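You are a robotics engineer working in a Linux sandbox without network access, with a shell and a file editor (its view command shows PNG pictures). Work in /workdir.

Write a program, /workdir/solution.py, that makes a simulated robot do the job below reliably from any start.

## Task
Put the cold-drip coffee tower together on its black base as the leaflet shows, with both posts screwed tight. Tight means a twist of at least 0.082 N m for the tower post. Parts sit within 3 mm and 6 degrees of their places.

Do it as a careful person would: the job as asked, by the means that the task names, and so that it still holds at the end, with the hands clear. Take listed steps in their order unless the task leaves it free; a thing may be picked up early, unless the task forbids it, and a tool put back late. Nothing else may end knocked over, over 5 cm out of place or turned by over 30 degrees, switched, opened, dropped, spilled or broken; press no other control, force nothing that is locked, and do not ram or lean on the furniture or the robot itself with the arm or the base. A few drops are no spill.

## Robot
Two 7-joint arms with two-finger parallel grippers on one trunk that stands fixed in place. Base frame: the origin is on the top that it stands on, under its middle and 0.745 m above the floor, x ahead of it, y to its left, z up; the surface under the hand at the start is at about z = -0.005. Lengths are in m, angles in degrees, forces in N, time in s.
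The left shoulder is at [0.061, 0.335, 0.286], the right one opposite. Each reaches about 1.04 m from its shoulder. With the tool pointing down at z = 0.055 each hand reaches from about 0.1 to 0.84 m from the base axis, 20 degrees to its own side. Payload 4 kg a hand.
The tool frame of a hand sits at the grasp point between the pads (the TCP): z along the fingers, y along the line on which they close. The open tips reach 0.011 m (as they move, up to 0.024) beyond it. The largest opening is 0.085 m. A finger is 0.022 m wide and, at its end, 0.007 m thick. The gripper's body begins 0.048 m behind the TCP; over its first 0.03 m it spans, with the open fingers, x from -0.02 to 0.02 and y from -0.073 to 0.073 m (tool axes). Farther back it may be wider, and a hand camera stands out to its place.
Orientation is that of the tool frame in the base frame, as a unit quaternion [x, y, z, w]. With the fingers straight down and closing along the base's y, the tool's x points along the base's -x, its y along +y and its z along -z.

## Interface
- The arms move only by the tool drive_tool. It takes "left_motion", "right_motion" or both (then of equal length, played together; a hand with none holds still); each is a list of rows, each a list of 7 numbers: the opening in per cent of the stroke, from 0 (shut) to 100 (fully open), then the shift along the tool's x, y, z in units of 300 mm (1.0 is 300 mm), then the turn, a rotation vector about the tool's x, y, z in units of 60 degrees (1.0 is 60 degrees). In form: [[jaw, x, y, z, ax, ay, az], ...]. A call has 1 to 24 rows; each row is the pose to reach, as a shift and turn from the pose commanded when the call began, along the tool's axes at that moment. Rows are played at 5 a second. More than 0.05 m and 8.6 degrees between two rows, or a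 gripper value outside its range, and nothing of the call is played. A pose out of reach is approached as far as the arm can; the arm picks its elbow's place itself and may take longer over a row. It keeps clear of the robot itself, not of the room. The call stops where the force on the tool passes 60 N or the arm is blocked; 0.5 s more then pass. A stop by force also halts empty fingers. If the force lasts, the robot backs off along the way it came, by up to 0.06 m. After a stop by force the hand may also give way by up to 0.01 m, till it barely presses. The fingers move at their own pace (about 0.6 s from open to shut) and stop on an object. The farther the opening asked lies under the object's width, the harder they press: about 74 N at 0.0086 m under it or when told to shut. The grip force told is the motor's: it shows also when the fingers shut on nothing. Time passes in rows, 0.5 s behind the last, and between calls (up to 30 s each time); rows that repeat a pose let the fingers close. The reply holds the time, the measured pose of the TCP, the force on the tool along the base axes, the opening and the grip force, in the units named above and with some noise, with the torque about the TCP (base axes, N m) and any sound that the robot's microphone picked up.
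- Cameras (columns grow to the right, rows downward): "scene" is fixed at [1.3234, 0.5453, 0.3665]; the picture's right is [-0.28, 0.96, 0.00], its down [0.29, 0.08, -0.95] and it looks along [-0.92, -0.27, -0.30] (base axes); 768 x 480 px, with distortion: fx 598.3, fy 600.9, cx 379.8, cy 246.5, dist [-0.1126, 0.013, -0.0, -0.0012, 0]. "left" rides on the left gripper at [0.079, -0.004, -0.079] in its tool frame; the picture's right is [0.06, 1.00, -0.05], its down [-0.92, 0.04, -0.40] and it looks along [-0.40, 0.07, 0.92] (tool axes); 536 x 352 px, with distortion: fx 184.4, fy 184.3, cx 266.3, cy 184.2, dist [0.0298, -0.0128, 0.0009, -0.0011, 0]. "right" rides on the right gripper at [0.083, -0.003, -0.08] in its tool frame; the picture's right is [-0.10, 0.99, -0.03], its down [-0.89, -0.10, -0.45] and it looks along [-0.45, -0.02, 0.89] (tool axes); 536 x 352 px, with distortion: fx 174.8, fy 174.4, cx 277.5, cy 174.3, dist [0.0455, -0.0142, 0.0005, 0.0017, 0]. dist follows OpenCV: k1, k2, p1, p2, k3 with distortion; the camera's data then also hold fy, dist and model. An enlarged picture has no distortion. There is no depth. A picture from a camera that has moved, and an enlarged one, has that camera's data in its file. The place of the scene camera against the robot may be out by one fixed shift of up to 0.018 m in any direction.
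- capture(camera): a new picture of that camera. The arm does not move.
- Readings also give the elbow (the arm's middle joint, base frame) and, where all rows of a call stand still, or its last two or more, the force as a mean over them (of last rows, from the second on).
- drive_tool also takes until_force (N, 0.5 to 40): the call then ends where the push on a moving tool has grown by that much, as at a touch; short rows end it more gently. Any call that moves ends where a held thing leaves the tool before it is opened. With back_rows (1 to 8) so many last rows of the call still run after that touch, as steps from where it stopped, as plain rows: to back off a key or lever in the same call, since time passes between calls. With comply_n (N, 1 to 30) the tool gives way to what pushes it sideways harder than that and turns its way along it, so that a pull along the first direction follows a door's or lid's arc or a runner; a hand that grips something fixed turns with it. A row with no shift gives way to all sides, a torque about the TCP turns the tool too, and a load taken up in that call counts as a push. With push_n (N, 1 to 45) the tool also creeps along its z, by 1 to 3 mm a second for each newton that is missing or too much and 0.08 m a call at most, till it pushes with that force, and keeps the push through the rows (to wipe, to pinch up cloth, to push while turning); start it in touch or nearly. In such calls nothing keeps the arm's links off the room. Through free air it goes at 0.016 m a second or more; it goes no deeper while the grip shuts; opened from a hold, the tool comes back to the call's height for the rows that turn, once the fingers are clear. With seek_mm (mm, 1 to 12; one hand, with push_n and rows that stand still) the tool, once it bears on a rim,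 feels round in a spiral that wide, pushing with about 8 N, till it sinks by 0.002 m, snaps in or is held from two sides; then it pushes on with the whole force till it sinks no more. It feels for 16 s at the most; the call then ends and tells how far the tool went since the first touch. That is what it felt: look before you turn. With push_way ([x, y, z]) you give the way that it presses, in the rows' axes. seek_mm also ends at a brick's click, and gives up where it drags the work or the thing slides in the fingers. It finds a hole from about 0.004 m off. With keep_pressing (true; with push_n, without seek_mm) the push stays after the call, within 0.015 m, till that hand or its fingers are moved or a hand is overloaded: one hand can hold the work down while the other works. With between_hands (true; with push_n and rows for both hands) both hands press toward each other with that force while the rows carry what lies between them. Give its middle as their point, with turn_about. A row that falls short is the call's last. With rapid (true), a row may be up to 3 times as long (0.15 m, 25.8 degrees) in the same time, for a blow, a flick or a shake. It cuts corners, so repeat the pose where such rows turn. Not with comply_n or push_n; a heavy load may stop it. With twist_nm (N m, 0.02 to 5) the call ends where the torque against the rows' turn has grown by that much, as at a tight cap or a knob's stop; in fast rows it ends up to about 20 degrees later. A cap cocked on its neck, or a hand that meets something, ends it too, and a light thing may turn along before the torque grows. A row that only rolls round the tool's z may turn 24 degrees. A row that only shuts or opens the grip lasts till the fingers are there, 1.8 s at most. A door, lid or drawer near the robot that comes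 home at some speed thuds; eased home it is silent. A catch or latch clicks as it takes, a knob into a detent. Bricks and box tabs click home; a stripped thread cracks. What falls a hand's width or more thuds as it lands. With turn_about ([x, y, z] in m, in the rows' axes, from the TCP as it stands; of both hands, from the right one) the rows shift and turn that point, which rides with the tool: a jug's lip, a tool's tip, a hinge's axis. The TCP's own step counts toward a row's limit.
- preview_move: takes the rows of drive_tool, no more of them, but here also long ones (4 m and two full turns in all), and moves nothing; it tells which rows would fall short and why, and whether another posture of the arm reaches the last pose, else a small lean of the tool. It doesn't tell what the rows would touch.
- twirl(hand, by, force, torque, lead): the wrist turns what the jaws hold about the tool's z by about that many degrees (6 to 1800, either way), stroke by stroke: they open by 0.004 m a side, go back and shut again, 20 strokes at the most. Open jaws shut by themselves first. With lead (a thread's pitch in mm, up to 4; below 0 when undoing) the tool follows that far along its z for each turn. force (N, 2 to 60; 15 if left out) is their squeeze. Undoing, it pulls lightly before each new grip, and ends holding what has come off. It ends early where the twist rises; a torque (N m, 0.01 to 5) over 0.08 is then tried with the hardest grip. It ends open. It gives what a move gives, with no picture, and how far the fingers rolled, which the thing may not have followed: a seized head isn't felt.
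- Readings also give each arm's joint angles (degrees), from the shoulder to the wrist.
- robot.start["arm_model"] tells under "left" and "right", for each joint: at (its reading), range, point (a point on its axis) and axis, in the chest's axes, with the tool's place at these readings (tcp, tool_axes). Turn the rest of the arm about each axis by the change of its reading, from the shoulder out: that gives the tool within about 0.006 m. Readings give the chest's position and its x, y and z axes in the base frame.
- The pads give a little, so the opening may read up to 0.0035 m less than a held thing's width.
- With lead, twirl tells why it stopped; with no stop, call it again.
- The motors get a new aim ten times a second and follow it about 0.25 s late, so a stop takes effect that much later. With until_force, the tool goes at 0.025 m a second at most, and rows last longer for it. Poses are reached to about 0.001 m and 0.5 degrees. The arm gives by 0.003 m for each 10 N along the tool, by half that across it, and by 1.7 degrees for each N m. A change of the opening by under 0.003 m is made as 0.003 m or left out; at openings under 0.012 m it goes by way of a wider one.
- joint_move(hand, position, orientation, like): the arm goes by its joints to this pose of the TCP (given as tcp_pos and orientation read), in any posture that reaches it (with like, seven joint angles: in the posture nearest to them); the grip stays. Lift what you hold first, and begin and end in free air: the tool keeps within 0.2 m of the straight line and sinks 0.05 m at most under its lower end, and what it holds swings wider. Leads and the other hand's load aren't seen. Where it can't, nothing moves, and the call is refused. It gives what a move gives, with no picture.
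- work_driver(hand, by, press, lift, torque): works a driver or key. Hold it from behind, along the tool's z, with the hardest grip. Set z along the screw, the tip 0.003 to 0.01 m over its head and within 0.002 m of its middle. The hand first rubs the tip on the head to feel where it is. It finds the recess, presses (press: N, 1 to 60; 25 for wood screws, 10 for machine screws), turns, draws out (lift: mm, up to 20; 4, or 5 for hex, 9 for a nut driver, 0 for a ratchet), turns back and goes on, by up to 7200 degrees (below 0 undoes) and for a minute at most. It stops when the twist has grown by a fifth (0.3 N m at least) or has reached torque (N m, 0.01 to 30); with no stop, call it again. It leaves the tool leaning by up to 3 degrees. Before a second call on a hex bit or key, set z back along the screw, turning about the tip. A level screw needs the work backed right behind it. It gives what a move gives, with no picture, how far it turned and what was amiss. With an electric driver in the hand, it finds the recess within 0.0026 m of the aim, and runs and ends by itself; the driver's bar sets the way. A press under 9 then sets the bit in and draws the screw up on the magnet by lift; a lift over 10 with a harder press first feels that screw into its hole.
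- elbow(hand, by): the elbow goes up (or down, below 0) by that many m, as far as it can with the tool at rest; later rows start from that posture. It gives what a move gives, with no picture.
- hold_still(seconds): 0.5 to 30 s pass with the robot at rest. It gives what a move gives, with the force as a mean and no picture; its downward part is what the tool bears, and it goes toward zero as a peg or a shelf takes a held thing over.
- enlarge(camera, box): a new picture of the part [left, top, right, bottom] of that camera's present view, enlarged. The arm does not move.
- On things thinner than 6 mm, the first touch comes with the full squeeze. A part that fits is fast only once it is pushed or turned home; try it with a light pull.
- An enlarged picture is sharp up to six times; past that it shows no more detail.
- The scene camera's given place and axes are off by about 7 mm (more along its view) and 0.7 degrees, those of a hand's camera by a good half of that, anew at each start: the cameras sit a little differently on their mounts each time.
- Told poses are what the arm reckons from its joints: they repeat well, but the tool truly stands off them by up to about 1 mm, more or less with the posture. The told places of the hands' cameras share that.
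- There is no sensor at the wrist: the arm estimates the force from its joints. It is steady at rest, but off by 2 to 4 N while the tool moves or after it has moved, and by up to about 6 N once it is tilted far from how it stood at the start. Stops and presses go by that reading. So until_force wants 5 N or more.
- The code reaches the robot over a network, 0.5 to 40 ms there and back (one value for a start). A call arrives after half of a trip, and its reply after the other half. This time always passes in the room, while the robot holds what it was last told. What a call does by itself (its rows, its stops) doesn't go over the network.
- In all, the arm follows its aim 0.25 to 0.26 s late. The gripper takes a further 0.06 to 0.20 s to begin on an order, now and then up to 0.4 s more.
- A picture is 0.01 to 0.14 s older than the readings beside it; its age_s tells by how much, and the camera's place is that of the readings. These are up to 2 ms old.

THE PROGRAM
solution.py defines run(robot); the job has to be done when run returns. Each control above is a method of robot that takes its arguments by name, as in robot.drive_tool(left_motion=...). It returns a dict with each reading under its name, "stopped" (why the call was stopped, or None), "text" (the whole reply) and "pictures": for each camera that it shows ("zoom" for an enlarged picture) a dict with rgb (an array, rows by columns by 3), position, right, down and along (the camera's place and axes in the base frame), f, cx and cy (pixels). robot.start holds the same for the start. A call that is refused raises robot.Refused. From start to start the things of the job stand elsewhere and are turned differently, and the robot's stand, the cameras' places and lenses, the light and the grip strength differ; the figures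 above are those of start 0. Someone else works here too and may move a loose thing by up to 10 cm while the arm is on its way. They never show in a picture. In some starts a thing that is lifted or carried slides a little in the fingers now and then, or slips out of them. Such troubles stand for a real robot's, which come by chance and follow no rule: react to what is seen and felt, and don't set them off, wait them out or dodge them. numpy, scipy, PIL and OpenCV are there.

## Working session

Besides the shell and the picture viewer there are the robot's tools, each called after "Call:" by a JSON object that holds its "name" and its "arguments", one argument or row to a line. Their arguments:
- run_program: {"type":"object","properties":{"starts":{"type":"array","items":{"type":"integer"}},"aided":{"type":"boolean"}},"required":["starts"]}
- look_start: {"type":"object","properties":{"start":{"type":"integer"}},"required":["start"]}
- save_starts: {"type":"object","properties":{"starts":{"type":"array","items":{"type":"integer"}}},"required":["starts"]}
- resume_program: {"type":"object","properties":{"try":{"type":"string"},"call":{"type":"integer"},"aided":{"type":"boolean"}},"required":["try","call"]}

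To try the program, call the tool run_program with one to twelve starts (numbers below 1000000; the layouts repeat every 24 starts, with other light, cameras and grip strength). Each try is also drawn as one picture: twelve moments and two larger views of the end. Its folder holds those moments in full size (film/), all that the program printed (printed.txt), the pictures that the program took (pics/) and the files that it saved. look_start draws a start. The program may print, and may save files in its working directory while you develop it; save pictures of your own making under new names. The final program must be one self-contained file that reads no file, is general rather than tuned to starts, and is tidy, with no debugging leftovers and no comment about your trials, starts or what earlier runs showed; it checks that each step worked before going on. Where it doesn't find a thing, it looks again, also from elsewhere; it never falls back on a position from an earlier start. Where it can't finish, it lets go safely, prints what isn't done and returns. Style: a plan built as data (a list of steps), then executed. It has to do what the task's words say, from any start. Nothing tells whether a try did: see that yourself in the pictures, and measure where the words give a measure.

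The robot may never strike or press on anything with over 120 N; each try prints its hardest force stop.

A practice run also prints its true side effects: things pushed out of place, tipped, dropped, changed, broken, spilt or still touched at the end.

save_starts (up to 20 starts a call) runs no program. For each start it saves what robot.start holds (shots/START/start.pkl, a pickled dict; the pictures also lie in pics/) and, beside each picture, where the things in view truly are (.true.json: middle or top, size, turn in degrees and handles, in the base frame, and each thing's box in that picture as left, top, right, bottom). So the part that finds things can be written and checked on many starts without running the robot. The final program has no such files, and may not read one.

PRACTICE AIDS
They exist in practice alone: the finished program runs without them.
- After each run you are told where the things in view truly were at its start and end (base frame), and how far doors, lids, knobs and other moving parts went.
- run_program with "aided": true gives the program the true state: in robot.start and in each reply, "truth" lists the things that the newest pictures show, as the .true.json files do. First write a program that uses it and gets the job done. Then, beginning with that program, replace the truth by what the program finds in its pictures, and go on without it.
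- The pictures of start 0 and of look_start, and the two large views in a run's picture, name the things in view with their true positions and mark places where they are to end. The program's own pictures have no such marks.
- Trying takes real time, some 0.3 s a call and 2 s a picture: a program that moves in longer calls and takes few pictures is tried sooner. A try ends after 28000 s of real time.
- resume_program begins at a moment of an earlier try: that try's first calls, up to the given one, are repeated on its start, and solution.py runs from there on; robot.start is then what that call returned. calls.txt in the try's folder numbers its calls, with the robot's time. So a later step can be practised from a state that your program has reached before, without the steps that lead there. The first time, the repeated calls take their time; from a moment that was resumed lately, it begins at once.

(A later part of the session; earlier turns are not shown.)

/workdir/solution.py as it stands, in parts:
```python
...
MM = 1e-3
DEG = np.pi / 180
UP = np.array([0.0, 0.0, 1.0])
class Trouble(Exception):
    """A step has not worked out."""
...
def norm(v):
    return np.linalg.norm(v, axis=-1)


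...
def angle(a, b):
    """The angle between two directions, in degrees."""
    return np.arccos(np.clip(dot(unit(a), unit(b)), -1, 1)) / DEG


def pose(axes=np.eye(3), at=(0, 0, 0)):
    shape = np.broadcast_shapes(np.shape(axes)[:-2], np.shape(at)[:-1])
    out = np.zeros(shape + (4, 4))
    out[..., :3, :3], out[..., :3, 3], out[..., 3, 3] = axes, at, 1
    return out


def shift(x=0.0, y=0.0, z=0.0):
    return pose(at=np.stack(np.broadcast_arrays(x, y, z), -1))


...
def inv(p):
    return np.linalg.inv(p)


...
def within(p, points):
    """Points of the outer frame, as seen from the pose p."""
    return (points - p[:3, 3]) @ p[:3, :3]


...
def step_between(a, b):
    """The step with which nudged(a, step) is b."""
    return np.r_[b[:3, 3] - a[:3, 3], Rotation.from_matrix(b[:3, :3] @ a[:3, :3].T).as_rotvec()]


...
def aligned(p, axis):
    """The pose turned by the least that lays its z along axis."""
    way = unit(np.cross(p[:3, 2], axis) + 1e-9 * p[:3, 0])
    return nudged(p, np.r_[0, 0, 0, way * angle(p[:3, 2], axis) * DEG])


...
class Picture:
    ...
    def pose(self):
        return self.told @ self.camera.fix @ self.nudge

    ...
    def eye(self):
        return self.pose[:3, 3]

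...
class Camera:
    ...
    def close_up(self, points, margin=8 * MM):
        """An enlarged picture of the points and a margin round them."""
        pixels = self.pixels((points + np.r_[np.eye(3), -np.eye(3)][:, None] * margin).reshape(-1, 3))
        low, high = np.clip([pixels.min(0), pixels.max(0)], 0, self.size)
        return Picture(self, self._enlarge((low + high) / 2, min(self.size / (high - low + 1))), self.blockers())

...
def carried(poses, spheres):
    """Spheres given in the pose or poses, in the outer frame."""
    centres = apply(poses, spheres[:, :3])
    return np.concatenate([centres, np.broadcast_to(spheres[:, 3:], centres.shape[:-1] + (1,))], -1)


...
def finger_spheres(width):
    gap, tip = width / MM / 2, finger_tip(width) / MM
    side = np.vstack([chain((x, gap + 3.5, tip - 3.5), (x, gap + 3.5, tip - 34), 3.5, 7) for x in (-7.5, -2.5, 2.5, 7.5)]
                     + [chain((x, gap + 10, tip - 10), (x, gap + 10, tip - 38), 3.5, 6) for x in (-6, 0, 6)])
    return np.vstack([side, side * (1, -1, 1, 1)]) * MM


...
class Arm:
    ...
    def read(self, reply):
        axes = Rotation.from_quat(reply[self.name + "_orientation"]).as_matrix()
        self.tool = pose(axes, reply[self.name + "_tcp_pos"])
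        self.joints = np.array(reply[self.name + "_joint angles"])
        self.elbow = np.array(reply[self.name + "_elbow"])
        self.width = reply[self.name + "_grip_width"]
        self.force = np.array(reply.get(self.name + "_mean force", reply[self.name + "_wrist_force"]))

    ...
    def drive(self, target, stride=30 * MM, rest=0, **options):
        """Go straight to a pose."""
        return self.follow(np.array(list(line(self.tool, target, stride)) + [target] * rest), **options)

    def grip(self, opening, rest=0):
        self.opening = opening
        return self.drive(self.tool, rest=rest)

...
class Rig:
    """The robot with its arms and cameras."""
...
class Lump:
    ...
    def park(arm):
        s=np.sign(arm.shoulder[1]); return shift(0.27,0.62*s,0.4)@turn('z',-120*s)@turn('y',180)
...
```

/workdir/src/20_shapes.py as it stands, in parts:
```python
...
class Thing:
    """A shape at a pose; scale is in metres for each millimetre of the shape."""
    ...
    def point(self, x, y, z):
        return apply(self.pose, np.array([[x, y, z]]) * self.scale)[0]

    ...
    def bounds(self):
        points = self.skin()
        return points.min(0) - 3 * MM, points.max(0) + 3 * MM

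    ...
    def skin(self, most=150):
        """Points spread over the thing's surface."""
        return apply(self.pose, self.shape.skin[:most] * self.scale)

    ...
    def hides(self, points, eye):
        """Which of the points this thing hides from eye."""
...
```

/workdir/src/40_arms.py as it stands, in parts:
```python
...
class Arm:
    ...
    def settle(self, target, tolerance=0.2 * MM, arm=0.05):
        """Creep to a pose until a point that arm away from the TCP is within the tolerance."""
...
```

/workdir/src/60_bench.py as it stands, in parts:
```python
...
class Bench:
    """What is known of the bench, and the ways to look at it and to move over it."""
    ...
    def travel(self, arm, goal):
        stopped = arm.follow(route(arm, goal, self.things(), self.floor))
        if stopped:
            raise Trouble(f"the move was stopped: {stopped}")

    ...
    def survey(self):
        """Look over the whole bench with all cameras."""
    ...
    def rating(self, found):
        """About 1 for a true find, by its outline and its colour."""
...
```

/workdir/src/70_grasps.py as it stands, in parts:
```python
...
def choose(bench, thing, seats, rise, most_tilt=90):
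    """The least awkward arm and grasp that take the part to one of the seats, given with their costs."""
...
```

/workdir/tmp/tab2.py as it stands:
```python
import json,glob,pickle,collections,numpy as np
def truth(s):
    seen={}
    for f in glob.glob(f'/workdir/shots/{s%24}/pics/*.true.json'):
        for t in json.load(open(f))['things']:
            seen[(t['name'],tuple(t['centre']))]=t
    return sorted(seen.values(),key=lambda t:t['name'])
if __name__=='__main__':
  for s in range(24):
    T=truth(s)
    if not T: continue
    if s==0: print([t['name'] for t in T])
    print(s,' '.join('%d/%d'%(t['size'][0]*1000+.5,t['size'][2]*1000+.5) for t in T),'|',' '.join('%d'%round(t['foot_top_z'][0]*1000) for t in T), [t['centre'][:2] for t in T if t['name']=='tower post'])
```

```bash
cd /workdir && cat tmp/lib.py tmp/dump.py tmp/main_survey.py tmp/study.py tmp/plan.py; ls runs tmp; ls runs/009_start2; cat runs/009_start2/calls.txt | head -30
```

```text
import os,sys,glob,json,pickle,time
os.environ.setdefault('OMP_NUM_THREADS','1'); os.environ.setdefault('OPENBLAS_NUM_THREADS','1')
sys.path.insert(0,'/workdir/tmp')
from mont import mont
from tab2 import truth
from dev import load, rect
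for _f in sorted(glob.glob('/workdir/src/[0-8]*.py')): exec(compile(open(_f).read(),_f,'exec'))
np.set_printoptions(precision=2,suppress=True,linewidth=160)
NAMES={'cork pad':'cork pad','coffee tamper':'tamper','small carafe':'carafe','funnel top':'funnel','dark tower shelf':'dark shelf','pale tower shelf':'pale shelf','brewing cup':'cup','filter basket':'basket','water spreader':'spreader','post knob':'knob','drip valve':'valve','water flask':'flask','flask lid':'lid','tower post':'post','base':'base'}
class Cam:
    def __init__(s,name): s.name=name; s.fix=np.eye(4); s.doubt=[10]*3+[0.7]*3 if name=='scene' else [3]*3+[0.4]*3
def true_things(s,scale):
    out=[]
    for t in truth(s):
        k=NAMES[t['name']]; th=Thing(k,shift(*t['centre'])@turn('z',t['yaw'])@shift(*(-SHAPES[k].middle*scale)),scale); th.tilt=t['tilt']; out.append(th)
    return out
def draw(pic,things,zoom=1,crop=None,others=(),gamma=0.7,most=400,size=None):
    im=(255*(pic.rgb[:,:,::-1]/255.)**gamma).astype(np.uint8); o=np.zeros(2)
    if crop is not None:
        u=pic.pixels(crop.skin()); c=(u.min(0)+u.max(0))/2; h=(u.max(0)-u.min(0)).max()*0.6+4
        zoom=(size or 300)/(2*h); o=c-h; W=H=size or 300
    else: W,H=(pic.size*zoom).astype(int)
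    im=cv2.warpAffine(im,np.array([[zoom,0,-o[0]*zoom],[0,zoom,-o[1]*zoom]]),(W,H),flags=cv2.INTER_CUBIC)
    for t in things:
        P,T,w=t.outline(pic.eye,most); sh=pic.shows(P,[x for x in others if x is not t])
        for u,ww,s_ in zip((pic.pixels(P)-o)*zoom,w,sh):
            if 0<=u[0]<W-1 and 0<=u[1]<H-1 and s_: cv2.circle(im,(int(u[0]*16),int(u[1]*16)),12,(0,255,0) if ww==1 else (255,0,255),-1,cv2.LINE_8,4)
    return im
SC={int(k):v*MM for k,v in json.load(open('/workdir/tmp/scales.json')).items()}
def refine(kind,build,par,inst,widths=(2,1.5,1,0.7,0.5,0.35,0.3,0.25,0.25),prior=1.5,up=True):
    """inst: list of [thing, pictures, others]"""
    from scipy.spatial import cKDTree
    names=list(par); x0=np.array([par[n] for n in names],float)+np.random.rand(len(names))*3e-3; x=x0.copy(); n=len(x)
    mk=lambda x:build(**dict(zip(names,x)))
    for w in widths:
        SHAPES[kind]=sh=mk(x); tree=cKDTree(sh.edges[:,:3])
        keep=Shape._distance_field; Shape._distance_field=lambda s:None
        D=np.array([(mk(x+1e-6*e).edges[:,:3]-sh.edges[:,:3])/1e-6 for e in np.eye(n)]); Shape._distance_field=keep
        size=n+6*len(inst)+2*sum(len(i[1]) for i in inst); H=np.zeros((size,size)); g=np.zeros(size)
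        H[range(n),range(n)]+=prior**-2; g[:n]-=(x-x0)*prior**-2; c=n+6*len(inst); sc=[]
        for k,I in enumerate(inst):
            I[0]=th=Thing(kind,I[0].pose,I[0].scale); i6=np.arange(n+6*k,n+6*k+6)
            H[i6,i6]+=np.r_[[3*MM]*3,[(0.01 if up else 1)*DEG]*2,2*DEG]**-2.
            for p in I[1]:
                t=trace(th,p,3*w*MM,I[2],1500); ii=np.r_[np.arange(n),i6,c,c+1]; H[[c,c+1],[c,c+1]]+=(0.15*MM)**-2; c+=2
                if t is None: continue
                idx=tree.query(within(th.pose,t.points)/th.scale)[1]
                J=np.c_[np.einsum('pni,ni->np',D[:,idx],t.normals@th.pose[:3,:3])*th.scale,levers(t.normals,t.points-th.pose[:3,3]),t.across]
                wd=np.hypot(w*MM,0.6*t.depth)[:,None]
                a=t.strength*np.exp(-0.5*(t.offsets/wd)**2); sc.append(a.max(1)@t.weight/t.weight.sum()); a=a**2; a/=a.sum(1,keepdims=True)+0.02; a*=(200*t.weight/((0.2*MM)**2+(0.6*t.depth)**2))[:,None]
                H[np.ix_(ii,ii)]+=(J.T*a.sum(1))@J; g[ii]+=J.T@(a*t.offsets).sum(1)
        d=np.linalg.solve(H,g); x+=d[:n]
        for k,I in enumerate(inst): I[0].pose=nudged(I[0].pose,d[n+6*k:n+6*k+6])
    SHAPES[kind]=mk(x)
    for I in inst: I[0]=Thing(kind,I[0].pose,I[0].scale)
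    sd=np.sqrt(np.diag(inv(H)))[:n]
    print(kind,'score %.2f'%np.mean(sc),len(sc),', '.join('%s=%.2f%s'%(a,b,'?' if e>0.25 else '') for a,b,e in zip(names,x,sd)))
    par.update(zip(names,x))
def unpic(d,cams):
    rgb=cv2.imdecode(np.frombuffer(d['png'],np.uint8),1); T=d['told']
    c=cams.setdefault(d['camera'],Cam(d['camera'])); c.mount=d['mount']
    p=Picture(c,dict(right=T[:3,0],down=T[:3,1],along=T[:3,2],position=T[:3,3],f=d['f'],cx=d['centre'][0],cy=d['centre'][1],rgb=rgb,covered=np.unpackbits(d['covered'])[:rgb.shape[0]*rgb.shape[1]].reshape(rgb.shape[:2])>0),d['blockers'])
    p.d={k:v for k,v in d.items() if k not in('png','covered')}; p.tag=d.get('tag'); return p
def survey(s):
    f=sorted(glob.glob(f'/workdir/runs/*_start{s}/survey.pkl'))[-1]; cams={}
    return [unpic(d,cams) for d in pickle.load(open(f,'rb'))],cams
def six(T): return step_between(np.eye(4),T)/([MM]*3+[DEG]*3)
class FakeRobot:
    class Refused(Exception): pass
    def __init__(s,n): s.start=pickle.load(open(f'/workdir/shots/{n}/start.pkl','rb'))
def start_pics(s):
    rig=Rig(FakeRobot(s)); out=[]
    for n,c in rig.cameras.items():
        d=dict(c.lens); K=np.array([[d['f'],0,d['cx']],[0,d['fy'],d['cy']],[0,0,1]]); K2=K.copy(); K2[1,1]=d['f']
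        d['rgb']=cv2.undistort(d['rgb'],K,d['dist'],None,K2); out.append(Picture(c,d,c.blockers()))
    return out
ALL=[s for s in range(24) if s!=4]
QUIET=[False]
def note(*a):
    if not QUIET[0]: print(*[('%.2f'%x if isinstance(x,(float,np.floating)) else x) for x in a])
import pickle, time
def _pic(p):
    return dict(camera=p.camera.name,told=p.told,f=p.f,centre=p.centre,png=cv2.imencode('.png',p.rgb)[1].tobytes(),covered=np.packbits(p.covered),blockers=p.blockers,fix=p.camera.fix,nudge=p.nudge,mount=p.camera.mount)
def find_base(pictures):
    guesses = [Thing("base", shift(z=0.025) @ turn("z", yaw), 0.96 * MM) for yaw in range(0, 180, 6)]
    patches = [(x, y, 0.2) for x in (0.3, 0.7) for y in (-0.2, 0.2)]
    fits = [fit(Thing("base", found.pose @ turn("z", flip), scale * MM), pictures, (6, 6, 6), (0, 0, 3), doubt=5 * MM)
            for found in search(guesses, pictures, patches, 8 * MM, 1.5, 3)
            for flip in (0, 180) for scale in (0.93, 0.96, 0.99)]
    return max(fits, key=lambda f: f.score)
# u, v, tilt about u, tilt about v, roll
SURVEY={'left':[(-0.05,0.04,0,0,90),(0,0.02,0,0,-90),(0.25,0.03,-10,20,-90),(-0.25,0.03,0,-15,-90)],
        'right':[(0.28,0.05,10,0,90),(0.05,0,0,0,180),(-0.08,0,0,0,0),(-0.25,0.06,30,-5,90)]}
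def run(robot):
    rig=Rig(robot); out=[]; t0=time.time()
    first=[c.first_picture() for c in rig.cameras.values()]
    f=find_base(first); base=f.thing; print('base',f.score,base.pose[:3,3],time.time()-t0)
    area=apply(base.pose,np.stack(np.meshgrid(np.arange(-0.46,0.47,0.02),np.arange(-0.2,0.27,0.02),[0.0]),-1).reshape(-1,3))
    def go(arm,T):
        rows=route(arm,T,[],0.28); st=arm.follow(rows)
        if st: print(arm.name,len(rows),st,np.round(arm.posture(T)[0]),np.round(arm.joints-arm.posture(T)[0]),np.round(step_between(T,arm.tool)/([MM]*3+[DEG]*3),1))
    def park(arm):
        s=np.sign(arm.shoulder[1]); return shift(0.27,0.62*s,0.4)@turn('z',-120*s)@turn('y',180)
    for arm in rig.arms.values():
        if arm.tool[2,3]<0.35: arm.drive(shift(z=0.36-arm.tool[2,3])@arm.tool)
    for arm in rig.arms.values():
        try: arm.swing(park(arm))
        except Trouble as e:
            print(e); arm.drive(pose(arm.tool[:3,:3],(0.45,0.4*np.sign(arm.shoulder[1]),0.4))); arm.swing(park(arm))
    for name,arm in rig.arms.items():
        for u,v,a,b,r in SURVEY[name]:
            wanted=base.pose@turn('x',a)@turn('y',-b)@turn('z',r)@turn('x',180)
            T=nearest_free(arm,vantages(arm,apply(base.pose,np.array([[u,v,0]]))[0],0.44),wanted,[],0.28)
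            if T is None: print('no vantage'); continue
            go(arm,T)
            if v in (0,0.04): p=arm.camera.close_up(apply(arm.tool,finger_spheres(arm.width)[:,:3])); out.append(dict(_pic(p),tag='pads',width=arm.width,tool=arm.tool))
            p=arm.camera.mosaic(area); out.append(dict(_pic(p),tag='survey',width=arm.width,tool=arm.tool,joints=arm.joints))
        go(arm,park(arm))
    p=rig.cameras['scene'].mosaic(np.r_[area,area+[0,0,0.15]]); out.append(dict(_pic(p),tag='survey',base=base.pose,scale=base.scale))
    pickle.dump(out,open('survey.pkl','wb')); print(time.time()-t0)
from cal import *
import lib
def studied(s):
    allp,cams=survey(s); pics=[p for p in allp if p.tag=='survey']; F={}
    for p in allp:
        if p.tag=='pads' and np.allclose((p.d['tool']@p.d['mount']),p.told,atol=2e-3): F.setdefault(p.camera,p)
    rig=Rig(FakeRobot(s)); B=Bench(rig); t0=time.time(); L=[]; lib.note=lambda *a:L.append(a)
    B.base=B.guess_base([c.first_picture() for c in rig.cameras.values()][:2]+pics[-1:]); t1=time.time()
    B.study(pics,list(F.values())); T=true_things(s,B.base.scale); bad=[]
    for t in T:
        n=min([o for o in B.loose if o.kind==t.kind],key=lambda o:norm(o.middle-t.middle),default=None)
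        if n is None: bad.append('MISSING '+t.kind)
        elif norm(n.middle-t.middle)>2.5*MM or abs(angle(n.axis,UP)-t.tilt)>2.5: bad.append('%s off %.1f tilt %.0f/%d'%(t.kind,norm(n.middle-t.middle)/MM,angle(n.axis,UP),t.tilt))
    print(s,'%.0f+%.0fs'%(t1-t0,time.time()-t1),'scale %.4f'%(B.base.scale/SC[s]),bad,['%s %.2f'%a[1:3] for a in L if a[2]<0.83 or not a[3]],flush=True)
    pickle.dump(dict(fixed=[(t.kind,t.pose,t.scale) for t in B.fixed],loose=[(t.kind,t.pose,t.scale) for t in B.loose],floor=B.floor),open(f'/workdir/tmp/bench{s}.pkl','wb'))
if __name__=='__main__':
    for s in sys.argv[1:]: studied(int(s))
from lib import *
def bench(s):
    d=pickle.load(open(f'/workdir/tmp/bench{s}.pkl','rb')); B=Bench(Rig(FakeRobot(s)))
    B.fixed=[Thing(*t) for t in d['fixed']]; B.loose=[Thing(*t) for t in d['loose']]; B.base=B.fixed[0]; B.floor=d['floor']
    for a in B.rig.arms.values(): a.tool=a.home; a.elbow=a.posture(a.tool)[1]
    return B
if __name__=='__main__':
  for s in map(int,sys.argv[1:]):
    B=bench(s); out=[]; t0=time.time()
    for st in PLAN:
        t=[t for t in B.loose if t.kind==st.kind][0]; sc=t.scale
        if t.axis[2]<-0.9: t.pose=t.pose@shift(z=t.shape.top*sc)@turn('x',180)
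        seat=B.base.pose@shift(st.x*sc,st.y*sc,st.z*sc)
        seats=[(shift(z=h*MM)@seat,h/8) for h in ((0,4,8,16,32) if st.kind=='dark shelf' else (0,))]
        c=choose(B,t,seats,st.rims[0]*sc+0.03,0 if st.kind=='post' else 90)
        out.append(st.kind[:4]+(':NONE' if c is None else ':%s%d%s(%.1f)'%(c.arm.name[0],c.grasp.tilt,'/%d+%d'%(c.grasp.pose[0,3]/MM,round((c.seat[2,3]-seat[2,3])/MM)) if 'shelf' in st.kind else '',c.cost)))
        B.loose.remove(t); B.built[st.name]=t.at(seat)
    print(s,'%.0fs'%(time.time()-t0),*out)
runs:
003_start5
004_start5
005_start11
005_start7
006_start7
007_start10
007_start20
008_start0
008_start15
009_start10
009_start17
009_start18
009_start19
009_start2
009_start20
009_start22
009_start3

tmp:
a.png
a11.png
a7.png
b.png
b11.png
b7.png
base.py
bench0.pkl
bench10.pkl
bench15.pkl
bench17.pkl
bench18.pkl
bench19.pkl
bench2.pkl
bench20.pkl
bench22.pkl
bench3.pkl
cal.py
cal0.pkl
cal10.pkl
cal15.pkl
cal17.pkl
cal18.pkl
cal19.pkl
cal2.pkl
cal20.pkl
cal22.pkl
cal3.pkl
det0.pkl
det1.pkl
dev.py
dump.py
kin.py
lib.py
main_survey.py
models.py
mont.py
o0
o1
plan.py
scales.json
study.py
t.py
t2.py
tab.py
tab2.py
calls.txt
film
film.png
pics
printed.txt
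solution.py
survey.pkl
1 3.8 s drive_tool
2 4.9 s drive_tool
3 12.8 s joint_move
4 21.9 s joint_move
5 25.0 s drive_tool
6 27.7 s drive_tool
7 27.8 s enlarge
8 27.8 s enlarge
9 27.9 s enlarge
10 27.9 s enlarge
11 27.9 s enlarge
12 28.0 s enlarge
13 28.0 s enlarge
14 31.5 s drive_tool
15 34.7 s drive_tool
16 34.7 s enlarge
17 34.8 s enlarge
18 34.8 s enlarge
19 34.9 s enlarge
20 34.9 s enlarge
21 34.9 s enlarge
22 37.2 s drive_tool
23 37.2 s enlarge
24 37.3 s enlarge
25 37.3 s enlarge
26 37.4 s enlarge
27 37.4 s enlarge
28 37.5 s enlarge
29 40.4 s drive_tool
30 40.4 s enlarge
```

View /workdir/runs/009_start2/film.png

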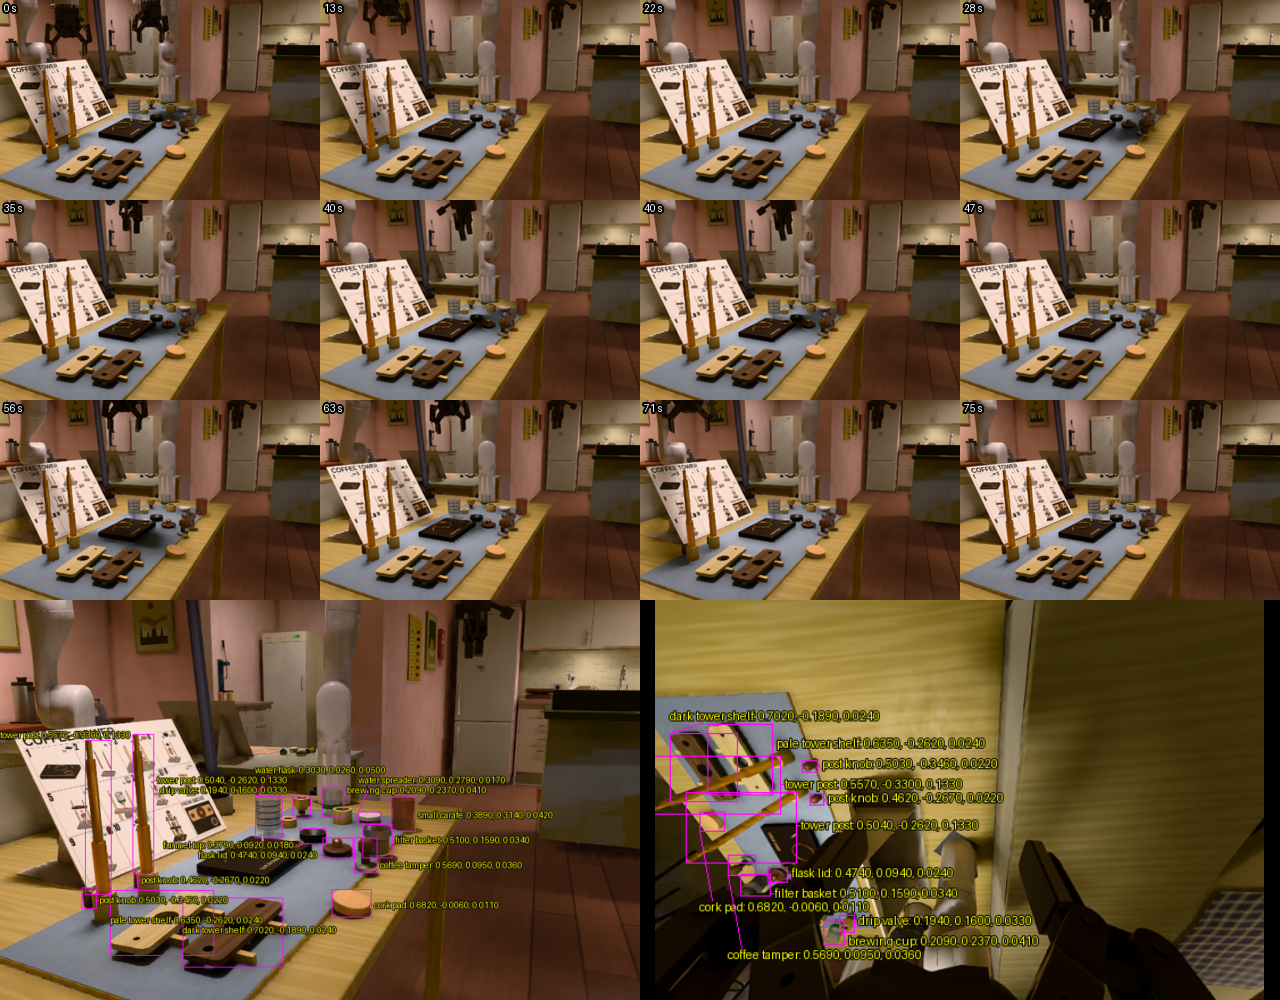

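```bash
cd /workdir && python - <<'E'
import re
p='src/20_shapes.py'; s=open(p).read()
s=s.rstrip('\n')+'''


class Group:
    """Things that are fitted as one body; its pose tells how far they have moved."""
    scale = 1.0

    def __init__(self, things, place=np.eye(4)):
        self.things, self.pose = things, place
        self.members = [thing.at(place @ thing.pose) for thing in things]
        self.middle = np.mean([thing.middle for thing in self.members], axis=0)
        self.extent = max(thing.extent for thing in things)

    def at(self, place):
        return Group(self.things, place)

    def outline(self, eye, most):
        outlines = []
        for thing in self.members:
            outline = thing.outline(eye, most)
            for other in self.members:
                if other is not thing:
                    shown = ~other.hides(outline[0], eye)
                    outline = [column[shown] for column in outline]
            outlines.append(outline)
        return [np.concatenate(columns) for columns in zip(*outlines)]


'''
open(p,'w').write(s)
E
cat > src/80_build.py <<'E'
# ---------------------------------------------------------------- building

TOUCH, SQUEEZE = 6.0, 4 * MM


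class Builder:
    """Carries out the steps of the plan."""

    def __init__(self, bench):
        self.bench, self.rig = bench, bench.rig

    def seat(self, step):
        base = self.bench.base
        return base.pose @ shift(*np.multiply((step.x, step.y, step.z), base.scale))

    def sight(self, arm, thing):
        """Measure a loose part from the hand that is about to take it."""
        picture = arm.camera.close_up(thing.skin())
        lean = 0.1 if angle(thing.axis, UP) < 0.1 else 1.5
        found = fit(thing, [picture], (2, 2, 0.7), (lean, lean, 0 if thing.shape.round else 1),
                    others=self.bench.near(thing), doubt=0.05 * MM)
        note("  sight", found.score, found.seen, self.bench.rating(found), np.round((found.thing.middle - thing.middle) / MM, 1))
        if found.score < 0.35:
            raise Trouble("it is not where it was")
        thing.pose = found.thing.pose

    def pick(self, thing, choice):
        bench, arm = self.bench, choice.arm
        hold = choice.spin @ choice.grasp.pose
        tips = carried(thing.pose @ hold, finger_spheres(choice.opening))[:, 2].min()
        over = shift(z=thing.bounds[1][2] + 15 * MM - tips)
        bench.park(self.rig.other(arm))
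        arm.opening = choice.opening
        bench.travel(arm, over @ thing.pose @ hold)
        self.sight(arm, thing)
        arm.settle(shift(z=-8 * MM) @ over @ thing.pose @ hold, MM)
        if arm.drive(thing.pose @ hold, 5 * MM, until_force=8):
            raise Trouble("the fingers met something")
        self.sight(arm, thing)
        arm.settle(thing.pose @ hold, 0.3 * MM)
        arm.grip(choice.grasp.width - SQUEEZE)
        note("  grip", arm.width / MM, choice.grasp.width / MM)
        if abs(arm.width - choice.grasp.width + MM) > 2.5 * MM:
            raise Trouble("the fingers have not closed on it")
        bench.loose.remove(thing)
        arm.held = thing.at(inv(arm.tool) @ thing.pose)
        stopped = arm.drive(shift(z=55 * MM) @ arm.tool, 10 * MM)
        if stopped:
            raise Trouble(stopped)

    def views(self, arm, step, thing):
        """Pictures of the part over its seat, each set right by the guides, and how the hand sees these moved."""
        bench = self.bench
        guides = [bench.built.get(name, bench.base) for name in step.guides]
        rim = self.seat(step) @ shift(z=step.rims[0] * thing.scale)
        points = np.vstack([thing.skin(), thing.at(self.seat(step)).skin()])
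        points = points[abs(points[:, 2] - rim[2, 3]) < thing.pose[2, 3] - rim[2, 3] + 0.09]
        others = [other for other in bench.near(thing) + [thing] if other not in guides]
        pictures, drifts = [], []
        for camera in (arm.camera, self.rig.cameras["scene"]):
            picture = camera.close_up(np.vstack([points, thing.at(rim).skin()[thing.shape.skin[:150, 2] < 10]]), 12 * MM)
            if camera.arm:
                found = fit(Group(guides), [picture], (1.5, 1.5, 0.8), (0.1, 0.1, 0.3), rim, others, 0.05 * MM, most=900)
            else:
                found = fit(Group(guides), [picture], (1, 1, 0), (0, 0, 0), pose(picture.pose[:3, :3], rim[:3, 3]),
                            others, 0.05 * MM, most=900)
            note("  anchor", camera.name, found.score, found.seen, np.round(step_between(rim, found.thing.pose @ rim) / ([MM] * 3 + [DEG] * 3), 2))
            if found.score > 0.3:
                picture.nudge = inv(picture.pose) @ inv(found.thing.pose) @ picture.pose
                pictures.append(picture)
                drifts.append(found.thing.pose)
            elif camera.arm:
                raise Trouble("the seat is not to be seen")
        return pictures, drifts[0]

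    def measure(self, arm, step, drift):
        """Measure the held part against its seat; returns where the arm has to take things to be."""
        load = arm.held.at(inv(drift) @ arm.load.pose)
        pictures, drift = self.views(arm, step, load)
        tool = inv(drift) @ arm.tool
        load = arm.held.at(tool @ arm.held.pose)
        lean = min(3, 150 / load.shape.extent)
        frame = pose(aligned(tool, -load.axis)[:3, :3], load.point(0, 0, within(load.pose, tool[:3, 3])[2] / load.scale))
        found = fit(load, pictures, (1.5, 0.7, 1.5), (0.2, lean, 0 if load.shape.round else 0.4), frame,
                    self.bench.near(load), 0.05 * MM, most=900)
        held = found.thing.at(inv(tool) @ found.thing.pose)
        note("  held", found.score, found.seen, np.round(step_between(arm.held.pose, held.pose) / ([MM] * 3 + [DEG] * 3), 2))
        if found.score < 0.3:
            raise Trouble("it is not in the fingers as it was")
        arm.held = held
        return drift

    def place(self, step, choice):
        bench, arm, drift = self.bench, choice.arm, np.eye(4)
        scale = arm.held.scale
        short = choice.seat[2, 3] - self.seat(step)[2, 3]

        def tool(height):
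            return drift @ shift(z=height - short) @ choice.seat @ inv(arm.held.pose)

        def height():
            return arm.tool[2, 3] - tool(0)[2, 3]

        top = max(thing.bounds[1][2] for thing in [bench.base, *bench.built.values()]) - self.seat(step)[2, 3]
        near = step.rims[0] * scale + 18 * MM
        aside = shift(y=0 if arm.held.shape.round and step.kind != "post" else arm.held.shape.girth * scale + 10 * MM)
        if step.kind == "post":
            top = 0
        bench.travel(arm, tool(max(top + 15 * MM, near)) @ aside)
        drift = self.measure(arm, step, drift)
        if height() > near + 20 * MM:
            arm.settle(tool(height()), MM)
            if arm.drive(tool(near) @ aside, 15 * MM):
                raise Trouble("the hand met something")
            drift = self.measure(arm, step, drift)
        lever = max(0.05, norm(arm.held.pose[:3, 3]))
        for rim in np.multiply(step.rims, scale):
            arm.settle(tool(rim + 3 * MM), 0.2 * MM, lever)
            if rim == step.rims[0] * scale:
                self.measure(arm, step, drift)
            stopped = arm.drive(tool(max(rim - 9 * MM, short - 2 * MM)), MM, until_force=TOUCH)
            note("  rim", rim / MM, height() / MM, stopped, arm.force, np.round(step_between(tool(height()), arm.tool) / ([MM] * 3 + [DEG] * 3), 2))
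            if height() > max(rim - 2.5 * MM, 1.5 * MM):
                way = (-UP @ arm.tool[:3, :3]).tolist()
                stopped = arm.drive(arm.tool, rest=2, push_n=8, seek_mm=3, push_way=way)
                note("  seek", height() / MM, stopped, arm.force, np.round(step_between(tool(height()), arm.tool) / ([MM] * 3 + [DEG] * 3), 2))
                drift = shift(*(arm.tool[:2, 3] - tool(0)[:2, 3])) @ drift
        if height() > short + 6 * MM:
            stopped = arm.drive(tool(short + 3 * MM), 3 * MM, until_force=10)
            note("  down", height() / MM, stopped, arm.force)
        if height() > short + MM:
            stopped = arm.drive(tool(short or -3 * MM), MM, until_force=TOUCH)
            note("  seat", height() / MM, stopped, arm.force)
        if step.kind == "post":
            self.measure(arm, step, drift)
            for _ in range(3):
                reply = self.rig.call("twirl", hand=arm.name, by=1800, force=20, torque=0.12, lead=1.0)
                note("  twirl", height() / MM, reply["stopped"])
                if reply["stopped"]:
                    break
        elif height() > short + 1.5 * MM:
            raise Trouble("it does not go down on its seat")
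        part, arm.held = arm.held.at(shift(z=-short) @ choice.seat), None
        bench.built[step.name] = part
        arm.grip(choice.grasp.width + LET_GO)
        tips = carried(arm.tool, finger_spheres(arm.opening))[:, 2].min()
        arm.drive(shift(z=part.bounds[1][2] + 20 * MM - tips) @ arm.tool, 10 * MM)
        pictures, _ = self.views(arm, step, part)
        found = fit(part, pictures, (1.5, 1.5, 1.5), (1, 1, 0 if part.shape.round else 0.5), None, bench.near(part), 0.1 * MM, most=900)
        note("  sits", found.score, found.seen, np.round(step_between(part.pose, found.thing.pose) / ([MM] * 3 + [DEG] * 3), 2))

    def carry_out(self, step):
        bench = self.bench
        seat = self.seat(step)
        seats = [(shift(z=h * MM) @ seat, h / 8) for h in ((0, 4, 8, 16, 32) if step.kind == "dark shelf" else (0,))]
        choices = [(choose(bench, thing, seats, step.rims[0] * thing.scale + 0.03, 0 if step.kind == "post" else 90), thing)
                   for thing in bench.loose if thing.kind == step.kind]
        choices = [item for item in choices if item[0]]
        if not choices:
            raise Trouble("there is no way to take it")
        choice, thing = min(choices, key=lambda item: item[0].cost)
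        note(step.name, choice.arm.name, choice.grasp.tilt, choice.cost)
        self.pick(thing, choice)
        self.place(step, choice)


E
cat > src/90_run.py <<'E'
def run(robot):
    bench = Bench(Rig(robot))
    bench.survey()
    builder = Builder(bench)
    for step in PLAN:
        if step.name not in bench.built:
            builder.carry_out(step)
    for arm in bench.rig.arms.values():
        bench.park(arm)
E
cat > tmp/dev_main.py <<'E'


# ===== development harness =====
import pickle as _pk, time as _tm, base64 as _b64, traceback as _tb, zlib as _zl
np.set_printoptions(precision=2, suppress=True, linewidth=200)
_S = dict(n=0, t=0.0, log=None, rec=None, pics={}, t0=_tm.time(), on=False, bench=None, tag='')
def note(*a):
    print('[%d %.0fs %.0fr]' % (_S['n'], _S['t'], _tm.time() - _S['t0']), *[('%.2f' % x if isinstance(x, (float, np.floating)) else x) for x in a], file=_S['log'], flush=True)
def _th(t): return ('G', [_th(x) for x in t.things], t.pose) if isinstance(t, Group) else (t.kind, t.pose.copy(), t.scale)
def _put(*a): _pk.dump(a, _S['rec']); _S['rec'].flush()
def _pid(p):
    if not hasattr(p, '_id'):
        p._id = len(_S['pics']); _S['pics'][p._id] = 1
        _put('pic', p._id, dict(camera=p.camera.name, told=p.told, f=p.f, centre=p.centre, png=cv2.imencode('.png', p.rgb)[1].tobytes(), covered=np.packbits(p.covered), blockers=p.blockers, mount=p.camera.mount, call=_S['n']))
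    return p._id, p.camera.fix.copy(), p.nudge.copy()
_fit = fit
def fit(thing, pictures, shifts, turns, frame=None, others=(), doubt=0.3 * MM, starts=10, most=300):
    f = _fit(thing, pictures, shifts, turns, frame, others, doubt, starts, most)
    if _S['on']:
        import sys
        who = sys._getframe(1).f_code.co_name
        if who == '<genexpr>' or who == '<listcomp>': who = sys._getframe(2).f_code.co_name
        _put('fit', dict(call=_S['n'], who=who, step=_S['tag'], thing=_th(thing), pics=[_pid(p) for p in pictures], shifts=shifts, turns=turns, frame=frame, others=[_th(o) for o in others], doubt=doubt, starts=starts, most=most, out=_th(f.thing), score=f.score, seen=f.seen))
    return f
def _state(b):
    return dict(call=_S['n'], fixed=[_th(t) for t in b.fixed], loose=[_th(t) for t in b.loose], built={k: _th(t) for k, t in b.built.items()},
                more={k: v for k, v in vars(b).items() if k in ('floor', 'mat_colour')},
                fix={k: c.fix for k, c in b.rig.cameras.items()}, opening={k: a.opening for k, a in b.rig.arms.items()})
_study = Bench.study
def _study2(self, pictures, fingers):
    _put('survey', [_pid(p) for p in pictures], [_pid(p) for p in fingers], _th(self.base))
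    _study(self, pictures, fingers)
Bench.study = _study2
_survey = Bench.survey
def _survey2(b):
    _S['bench'] = b
    if CKPT is None or _S['on']:
        _survey(b)
    else:
        d = _S['ck']
        b.fixed = [Thing(*t) for t in d['fixed']]; b.loose = [Thing(*t) for t in d['loose']]; b.built = {k: Thing(*t) for k, t in d['built'].items()}
        b.base = b.fixed[0]; vars(b).update(d['more'])
        for k, c in b.rig.cameras.items(): c.fix = d['fix'][k]
        for k, a in b.rig.arms.items(): a.opening = d['opening'][k]
        b.rig.call('hold_still', seconds=0.5)
    _S['on'] = True
    note('scale', b.base.scale / MM * 100)
Bench.survey = _survey2
_carry = Builder.carry_out
class _Done(BaseException): pass
def _carry2(self, step):
    _S['tag'] = step.name; _put('state', step.name, _state(self.bench))
    if step.name == UNTIL: raise _Done()
    return _carry(self, step)
Builder.carry_out = _carry2
class _Robot:
    def __init__(s, r, start): s.r, s.start, s.Refused = r, start, r.Refused
    def __getattr__(s, name):
        def call(**k):
            out = getattr(s.r, name)(**k); _S['n'] += 1; _S['t'] = out.get('t', _S['t'])
            if name != 'enlarge':
                print('[%d]' % _S['n'], name, {a: (len(b), np.round(np.multiply(b[-1], [0.85, 300, 300, 300, 60, 60, 60]), 2).tolist()) if a.endswith('motion') else b for a, b in k.items()}, '\n   ', out['text'].replace('\n', ' | '), file=_S['txt'], flush=True)
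            return out
        return call
_run = run
def run(robot):
    _S.update(log=open('log.txt', 'w'), txt=open('replies.txt', 'w'), rec=open('rec.pkl', 'wb'), t0=_tm.time())
    start = robot.start
    if CKPT is not None:
        start, _S['ck'] = _pk.loads(_zl.decompress(_b64.b64decode(CKPT))); _S['n'] = _S['ck']['call']
    _put('start', start)
    try: _run(_Robot(robot, start))
    except _Done: pass
    except Exception:
        note(_tb.format_exc()); print(_S['tag'], _tb.format_exc().splitlines()[-1])
    print('calls %d sim %.0fs real %.0fs' % (_S['n'], _S['t'], _tm.time() - _S['t0']))
E
cat > tmp/mk.py <<'E'
"""python tmp/mk.py [until=STEP] [run=NNN_startS step=STEP] [final]"""
import sys,glob,pickle,zlib,base64,numpy as np
o=dict(a.split('=') if '=' in a else (a,1) for a in sys.argv[1:])
src=''.join(open(f).read() for f in sorted(glob.glob('/workdir/src/[0-9]*.py')))
if 'final' in o:
    import re
    open('/workdir/solution.py','w').write(re.sub(r'(?m)^ *note\(.*\n','',src)); sys.exit()
ck=None
if 'run' in o:
    f=open(glob.glob('/workdir/runs/%s*/rec.pkl'%o['run'])[0],'rb')
    while 1:
        r=pickle.load(f)
        if r[0]=='start': st=r[1]
        if r[0]=='state' and r[1]==o['step']: break
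    for p in st['pictures'].values(): p['rgb']=np.zeros_like(p['rgb'])
    ck=base64.b64encode(zlib.compress(pickle.dumps((st,r[2])))).decode(); print('resume at call',r[2]['call'])
extra=open(o['extra']).read() if 'extra' in o else ''
open('/workdir/solution.py','w').write(src+'\nCKPT=%r\nUNTIL=%r\n'%(ck,o.get('until'))+extra+open('/workdir/tmp/dev_main.py').read())
E
python tmp/mk.py && python -c "import solution" && wc solution.py
```

```text
 1612 10184 82247 solution.py
```

Call:
{"name": "run_program", "arguments": {
  "starts": [2,3,18]
}}

```text
start 2: the program ran to its end; ended at 316 s after 134 calls; force stops 0; side effects: tower post is still touched; picture: runs/010_start2/film.png
truly, at the start (base frame, m): cork pad middle [0.682, -0.006, 0.011], turned -35.0 degrees; coffee tamper middle [0.569, 0.095, 0.036], turned 44.0 degrees; small carafe middle [0.389, 0.314, 0.042], turned 121.0 degrees; funnel top middle [0.379, 0.092, 0.018], turned 169.0 degrees; dark tower shelf middle [0.702, -0.189, 0.024], turned -50.0 degrees; pale tower shelf middle [0.635, -0.262, 0.024], turned 135.0 degrees; brewing cup middle [0.209, 0.237, 0.041], turned -163.0 degrees; filter basket middle [0.51, 0.159, 0.034], turned -108.0 degrees; water spreader middle [0.309, 0.279, 0.017], turned 90.0 degrees; post knob middle [0.503, -0.346, 0.022], turned 26.0 degrees; post knob middle [0.462, -0.267, 0.022], turned -142.0 degrees; drip valve middle [0.194, 0.16, 0.033], turned 109.0 degrees; water flask middle [0.303, 0.026, 0.05], turned 125.0 degrees; flask lid middle [0.474, 0.094, 0.024], turned 173.0 degrees; tower post middle [0.504, -0.262, 0.133], turned -176.0 degrees; tower post middle [0.557, -0.33, 0.133], turned -68.0 degrees
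truly, at the end (base frame, m): cork pad middle [0.682, -0.006, 0.011], turned -35.0 degrees; coffee tamper middle [0.569, 0.095, 0.036], turned 44.0 degrees; small carafe middle [0.389, 0.314, 0.041], turned 121.0 degrees; funnel top middle [0.379, 0.092, 0.018], turned 169.0 degrees; dark tower shelf middle [0.702, -0.189, 0.024], turned -50.0 degrees; pale tower shelf middle [0.635, -0.262, 0.024], turned 135.0 degrees; brewing cup middle [0.209, 0.237, 0.041], turned -163.0 degrees; filter basket middle [0.51, 0.159, 0.034], turned -108.0 degrees; water spreader middle [0.309, 0.279, 0.017], turned 89.0 degrees; post knob middle [0.503, -0.346, 0.022], turned 26.0 degrees; post knob middle [0.462, -0.267, 0.022], turned -142.0 degrees; drip valve middle [0.194, 0.16, 0.033], turned 109.0 degrees; water flask middle [0.303, 0.026, 0.05], turned 125.0 degrees; flask lid middle [0.474, 0.094, 0.024], turned 173.0 degrees; tower post middle [0.39, -0.023, 0.152], turned -27.0 degrees; tower post middle [0.465, -0.125, 0.165], turned -170.0 degrees
second post <run_path>.Trouble: the seat is not to be seen
calls 134 sim 316s real 469s

start 3: the program ran to its end; ended at 436 s after 133 calls; force stops 0; side effects: none; picture: runs/010_start3/film.png
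truly, at the start (base frame, m): cork pad middle [0.666, -0.033, 0.015], turned -135.0 degrees; coffee tamper middle [0.358, 0.26, 0.036], turned 47.0 degrees; small carafe middle [0.299, -0.005, 0.042], turned -61.0 degrees; funnel top middle [0.289, 0.339, 0.018], turned -119.0 degrees; dark tower shelf middle [0.714, -0.173, 0.024], turned -52.0 degrees; pale tower shelf middle [0.632, -0.26, 0.024], turned -63.0 degrees; brewing cup middle [0.21, 0.211, 0.041], turned -160.0 degrees; filter basket middle [0.313, 0.103, 0.034], turned -61.0 degrees; water spreader middle [0.493, 0.137, 0.017], turned -167.0 degrees; post knob middle [0.724, -0.094, 0.021], turned -99.0 degrees; post knob middle [0.346, 0.019, 0.021], turned 43.0 degrees; drip valve middle [0.266, 0.279, 0.033], turned 125.0 degrees; water flask middle [0.421, 0.226, 0.05], turned -129.0 degrees; flask lid middle [0.179, 0.057, 0.023], turned -77.0 degrees; tower post middle [0.505, -0.273, 0.136], turned -29.0 degrees; tower post middle [0.561, -0.344, 0.136], turned 60.0 degrees
truly, at the end (base frame, m): cork pad middle [0.666, -0.033, 0.015], turned -135.0 degrees; coffee tamper middle [0.358, 0.26, 0.036], turned 47.0 degrees; small carafe middle [0.299, -0.005, 0.042], turned -61.0 degrees; funnel top middle [0.289, 0.339, 0.018], turned -119.0 degrees; dark tower shelf middle [0.714, -0.173, 0.024], turned -52.0 degrees; pale tower shelf middle [0.632, -0.26, 0.024], turned -63.0 degrees; brewing cup middle [0.21, 0.211, 0.041], turned -160.0 degrees; filter basket middle [0.313, 0.103, 0.034], turned -61.0 degrees; water spreader middle [0.493, 0.137, 0.017], turned -167.0 degrees; post knob middle [0.724, -0.094, 0.021], turned -99.0 degrees; post knob middle [0.346, 0.019, 0.021],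 turned 43.0 degrees; drip valve middle [0.266, 0.279, 0.033], turned 125.0 degrees; water flask middle [0.421, 0.226, 0.05], turned -129.0 degrees; flask lid middle [0.179, 0.057, 0.023], turned -77.0 degrees; tower post middle [0.397, -0.018, 0.156], turned -124.0 degrees; tower post middle [0.463, -0.132, 0.156], turned -45.0 degrees
second post <run_path>.Trouble: the seat is not to be seen
calls 133 sim 436s real 668s

start 18: the program ran to its end; ended at 452 s after 221 calls; force stops 4, the hardest at 71 N; side effects: tower post is still touched; tower carafe is still touched; picture: runs/010_start18/film.png
truly, at the start (base frame, m): cork pad middle [0.576, 0.019, 0.007], turned 39.0 degrees; coffee tamper middle [0.352, -0.088, 0.026], turned -68.0 degrees; small carafe middle [0.156, 0.181, 0.032], turned -85.0 degrees; funnel top middle [0.465, 0.151, 0.01], turned 141.0 degrees; dark tower shelf middle [0.677, -0.167, 0.015], turned 130.0 degrees; pale tower shelf middle [0.768, -0.094, 0.015], turned -27.0 degrees; brewing cup middle [0.314, 0.149, 0.031], turned -3.0 degrees; filter basket middle [0.384, 0.211, 0.025], turned 43.0 degrees; water spreader middle [0.247, 0.321, 0.006], turned -64.0 degrees; post knob middle [0.513, 0.182, 0.005], turned 173.0 degrees; post knob middle [0.589, -0.252, 0.013], turned 121.0 degrees; drip valve middle [0.263, 0.179, 0.027], turned -109.0 degrees; water flask middle [0.237, 0.121, 0.04], turned -162.0 degrees; flask lid middle [0.368, 0.074, 0.015], turned -1.0 degrees; tower post middle [0.575, -0.219, 0.119], turned -65.0 degrees; tower post middle [0.64, -0.27, 0.119], turned 33.0 degrees
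truly, at the end (base frame, m): cork pad middle [0.457, -0.06, 0.025], turned -90.0 degrees; coffee tamper middle [0.452, 0.02, 0.045], turned 150.0 degrees; small carafe middle [0.472, -0.056, 0.08], turned 144.0 degrees; funnel top middle [0.461, 0.153, 0.01], turned 141.0 degrees; dark tower shelf middle [0.671, -0.166, 0.015], turned 130.0 degrees; pale tower shelf middle [0.762, -0.093, 0.015], turned -27.0 degrees; brewing cup middle [0.309, 0.151, 0.031], turned -3.0 degrees; filter basket middle [0.379, 0.212, 0.025], turned 43.0 degrees; water spreader middle [0.236, 0.329, 0.005], turned -64.0 degrees; post knob middle [0.513, 0.182, 0.005], turned 173.0 degrees; post knob middle [0.584, -0.251, 0.013], turned 121.0 degrees; drip valve middle [0.258, 0.181, 0.027], turned -109.0 degrees; water flask middle [0.232, 0.123, 0.04], turned -162.0 degrees; flask lid middle [0.363, 0.076, 0.015], turned -1.0 degrees; tower post middle [0.263, -0.016, 0.012], turned 85.0 degrees; tower post middle [0.505, -0.099, 0.138], turned 154.0 degrees
carafe <run_path>.Trouble: it does not go down on its seat
calls 221 sim 452s real 649s
```

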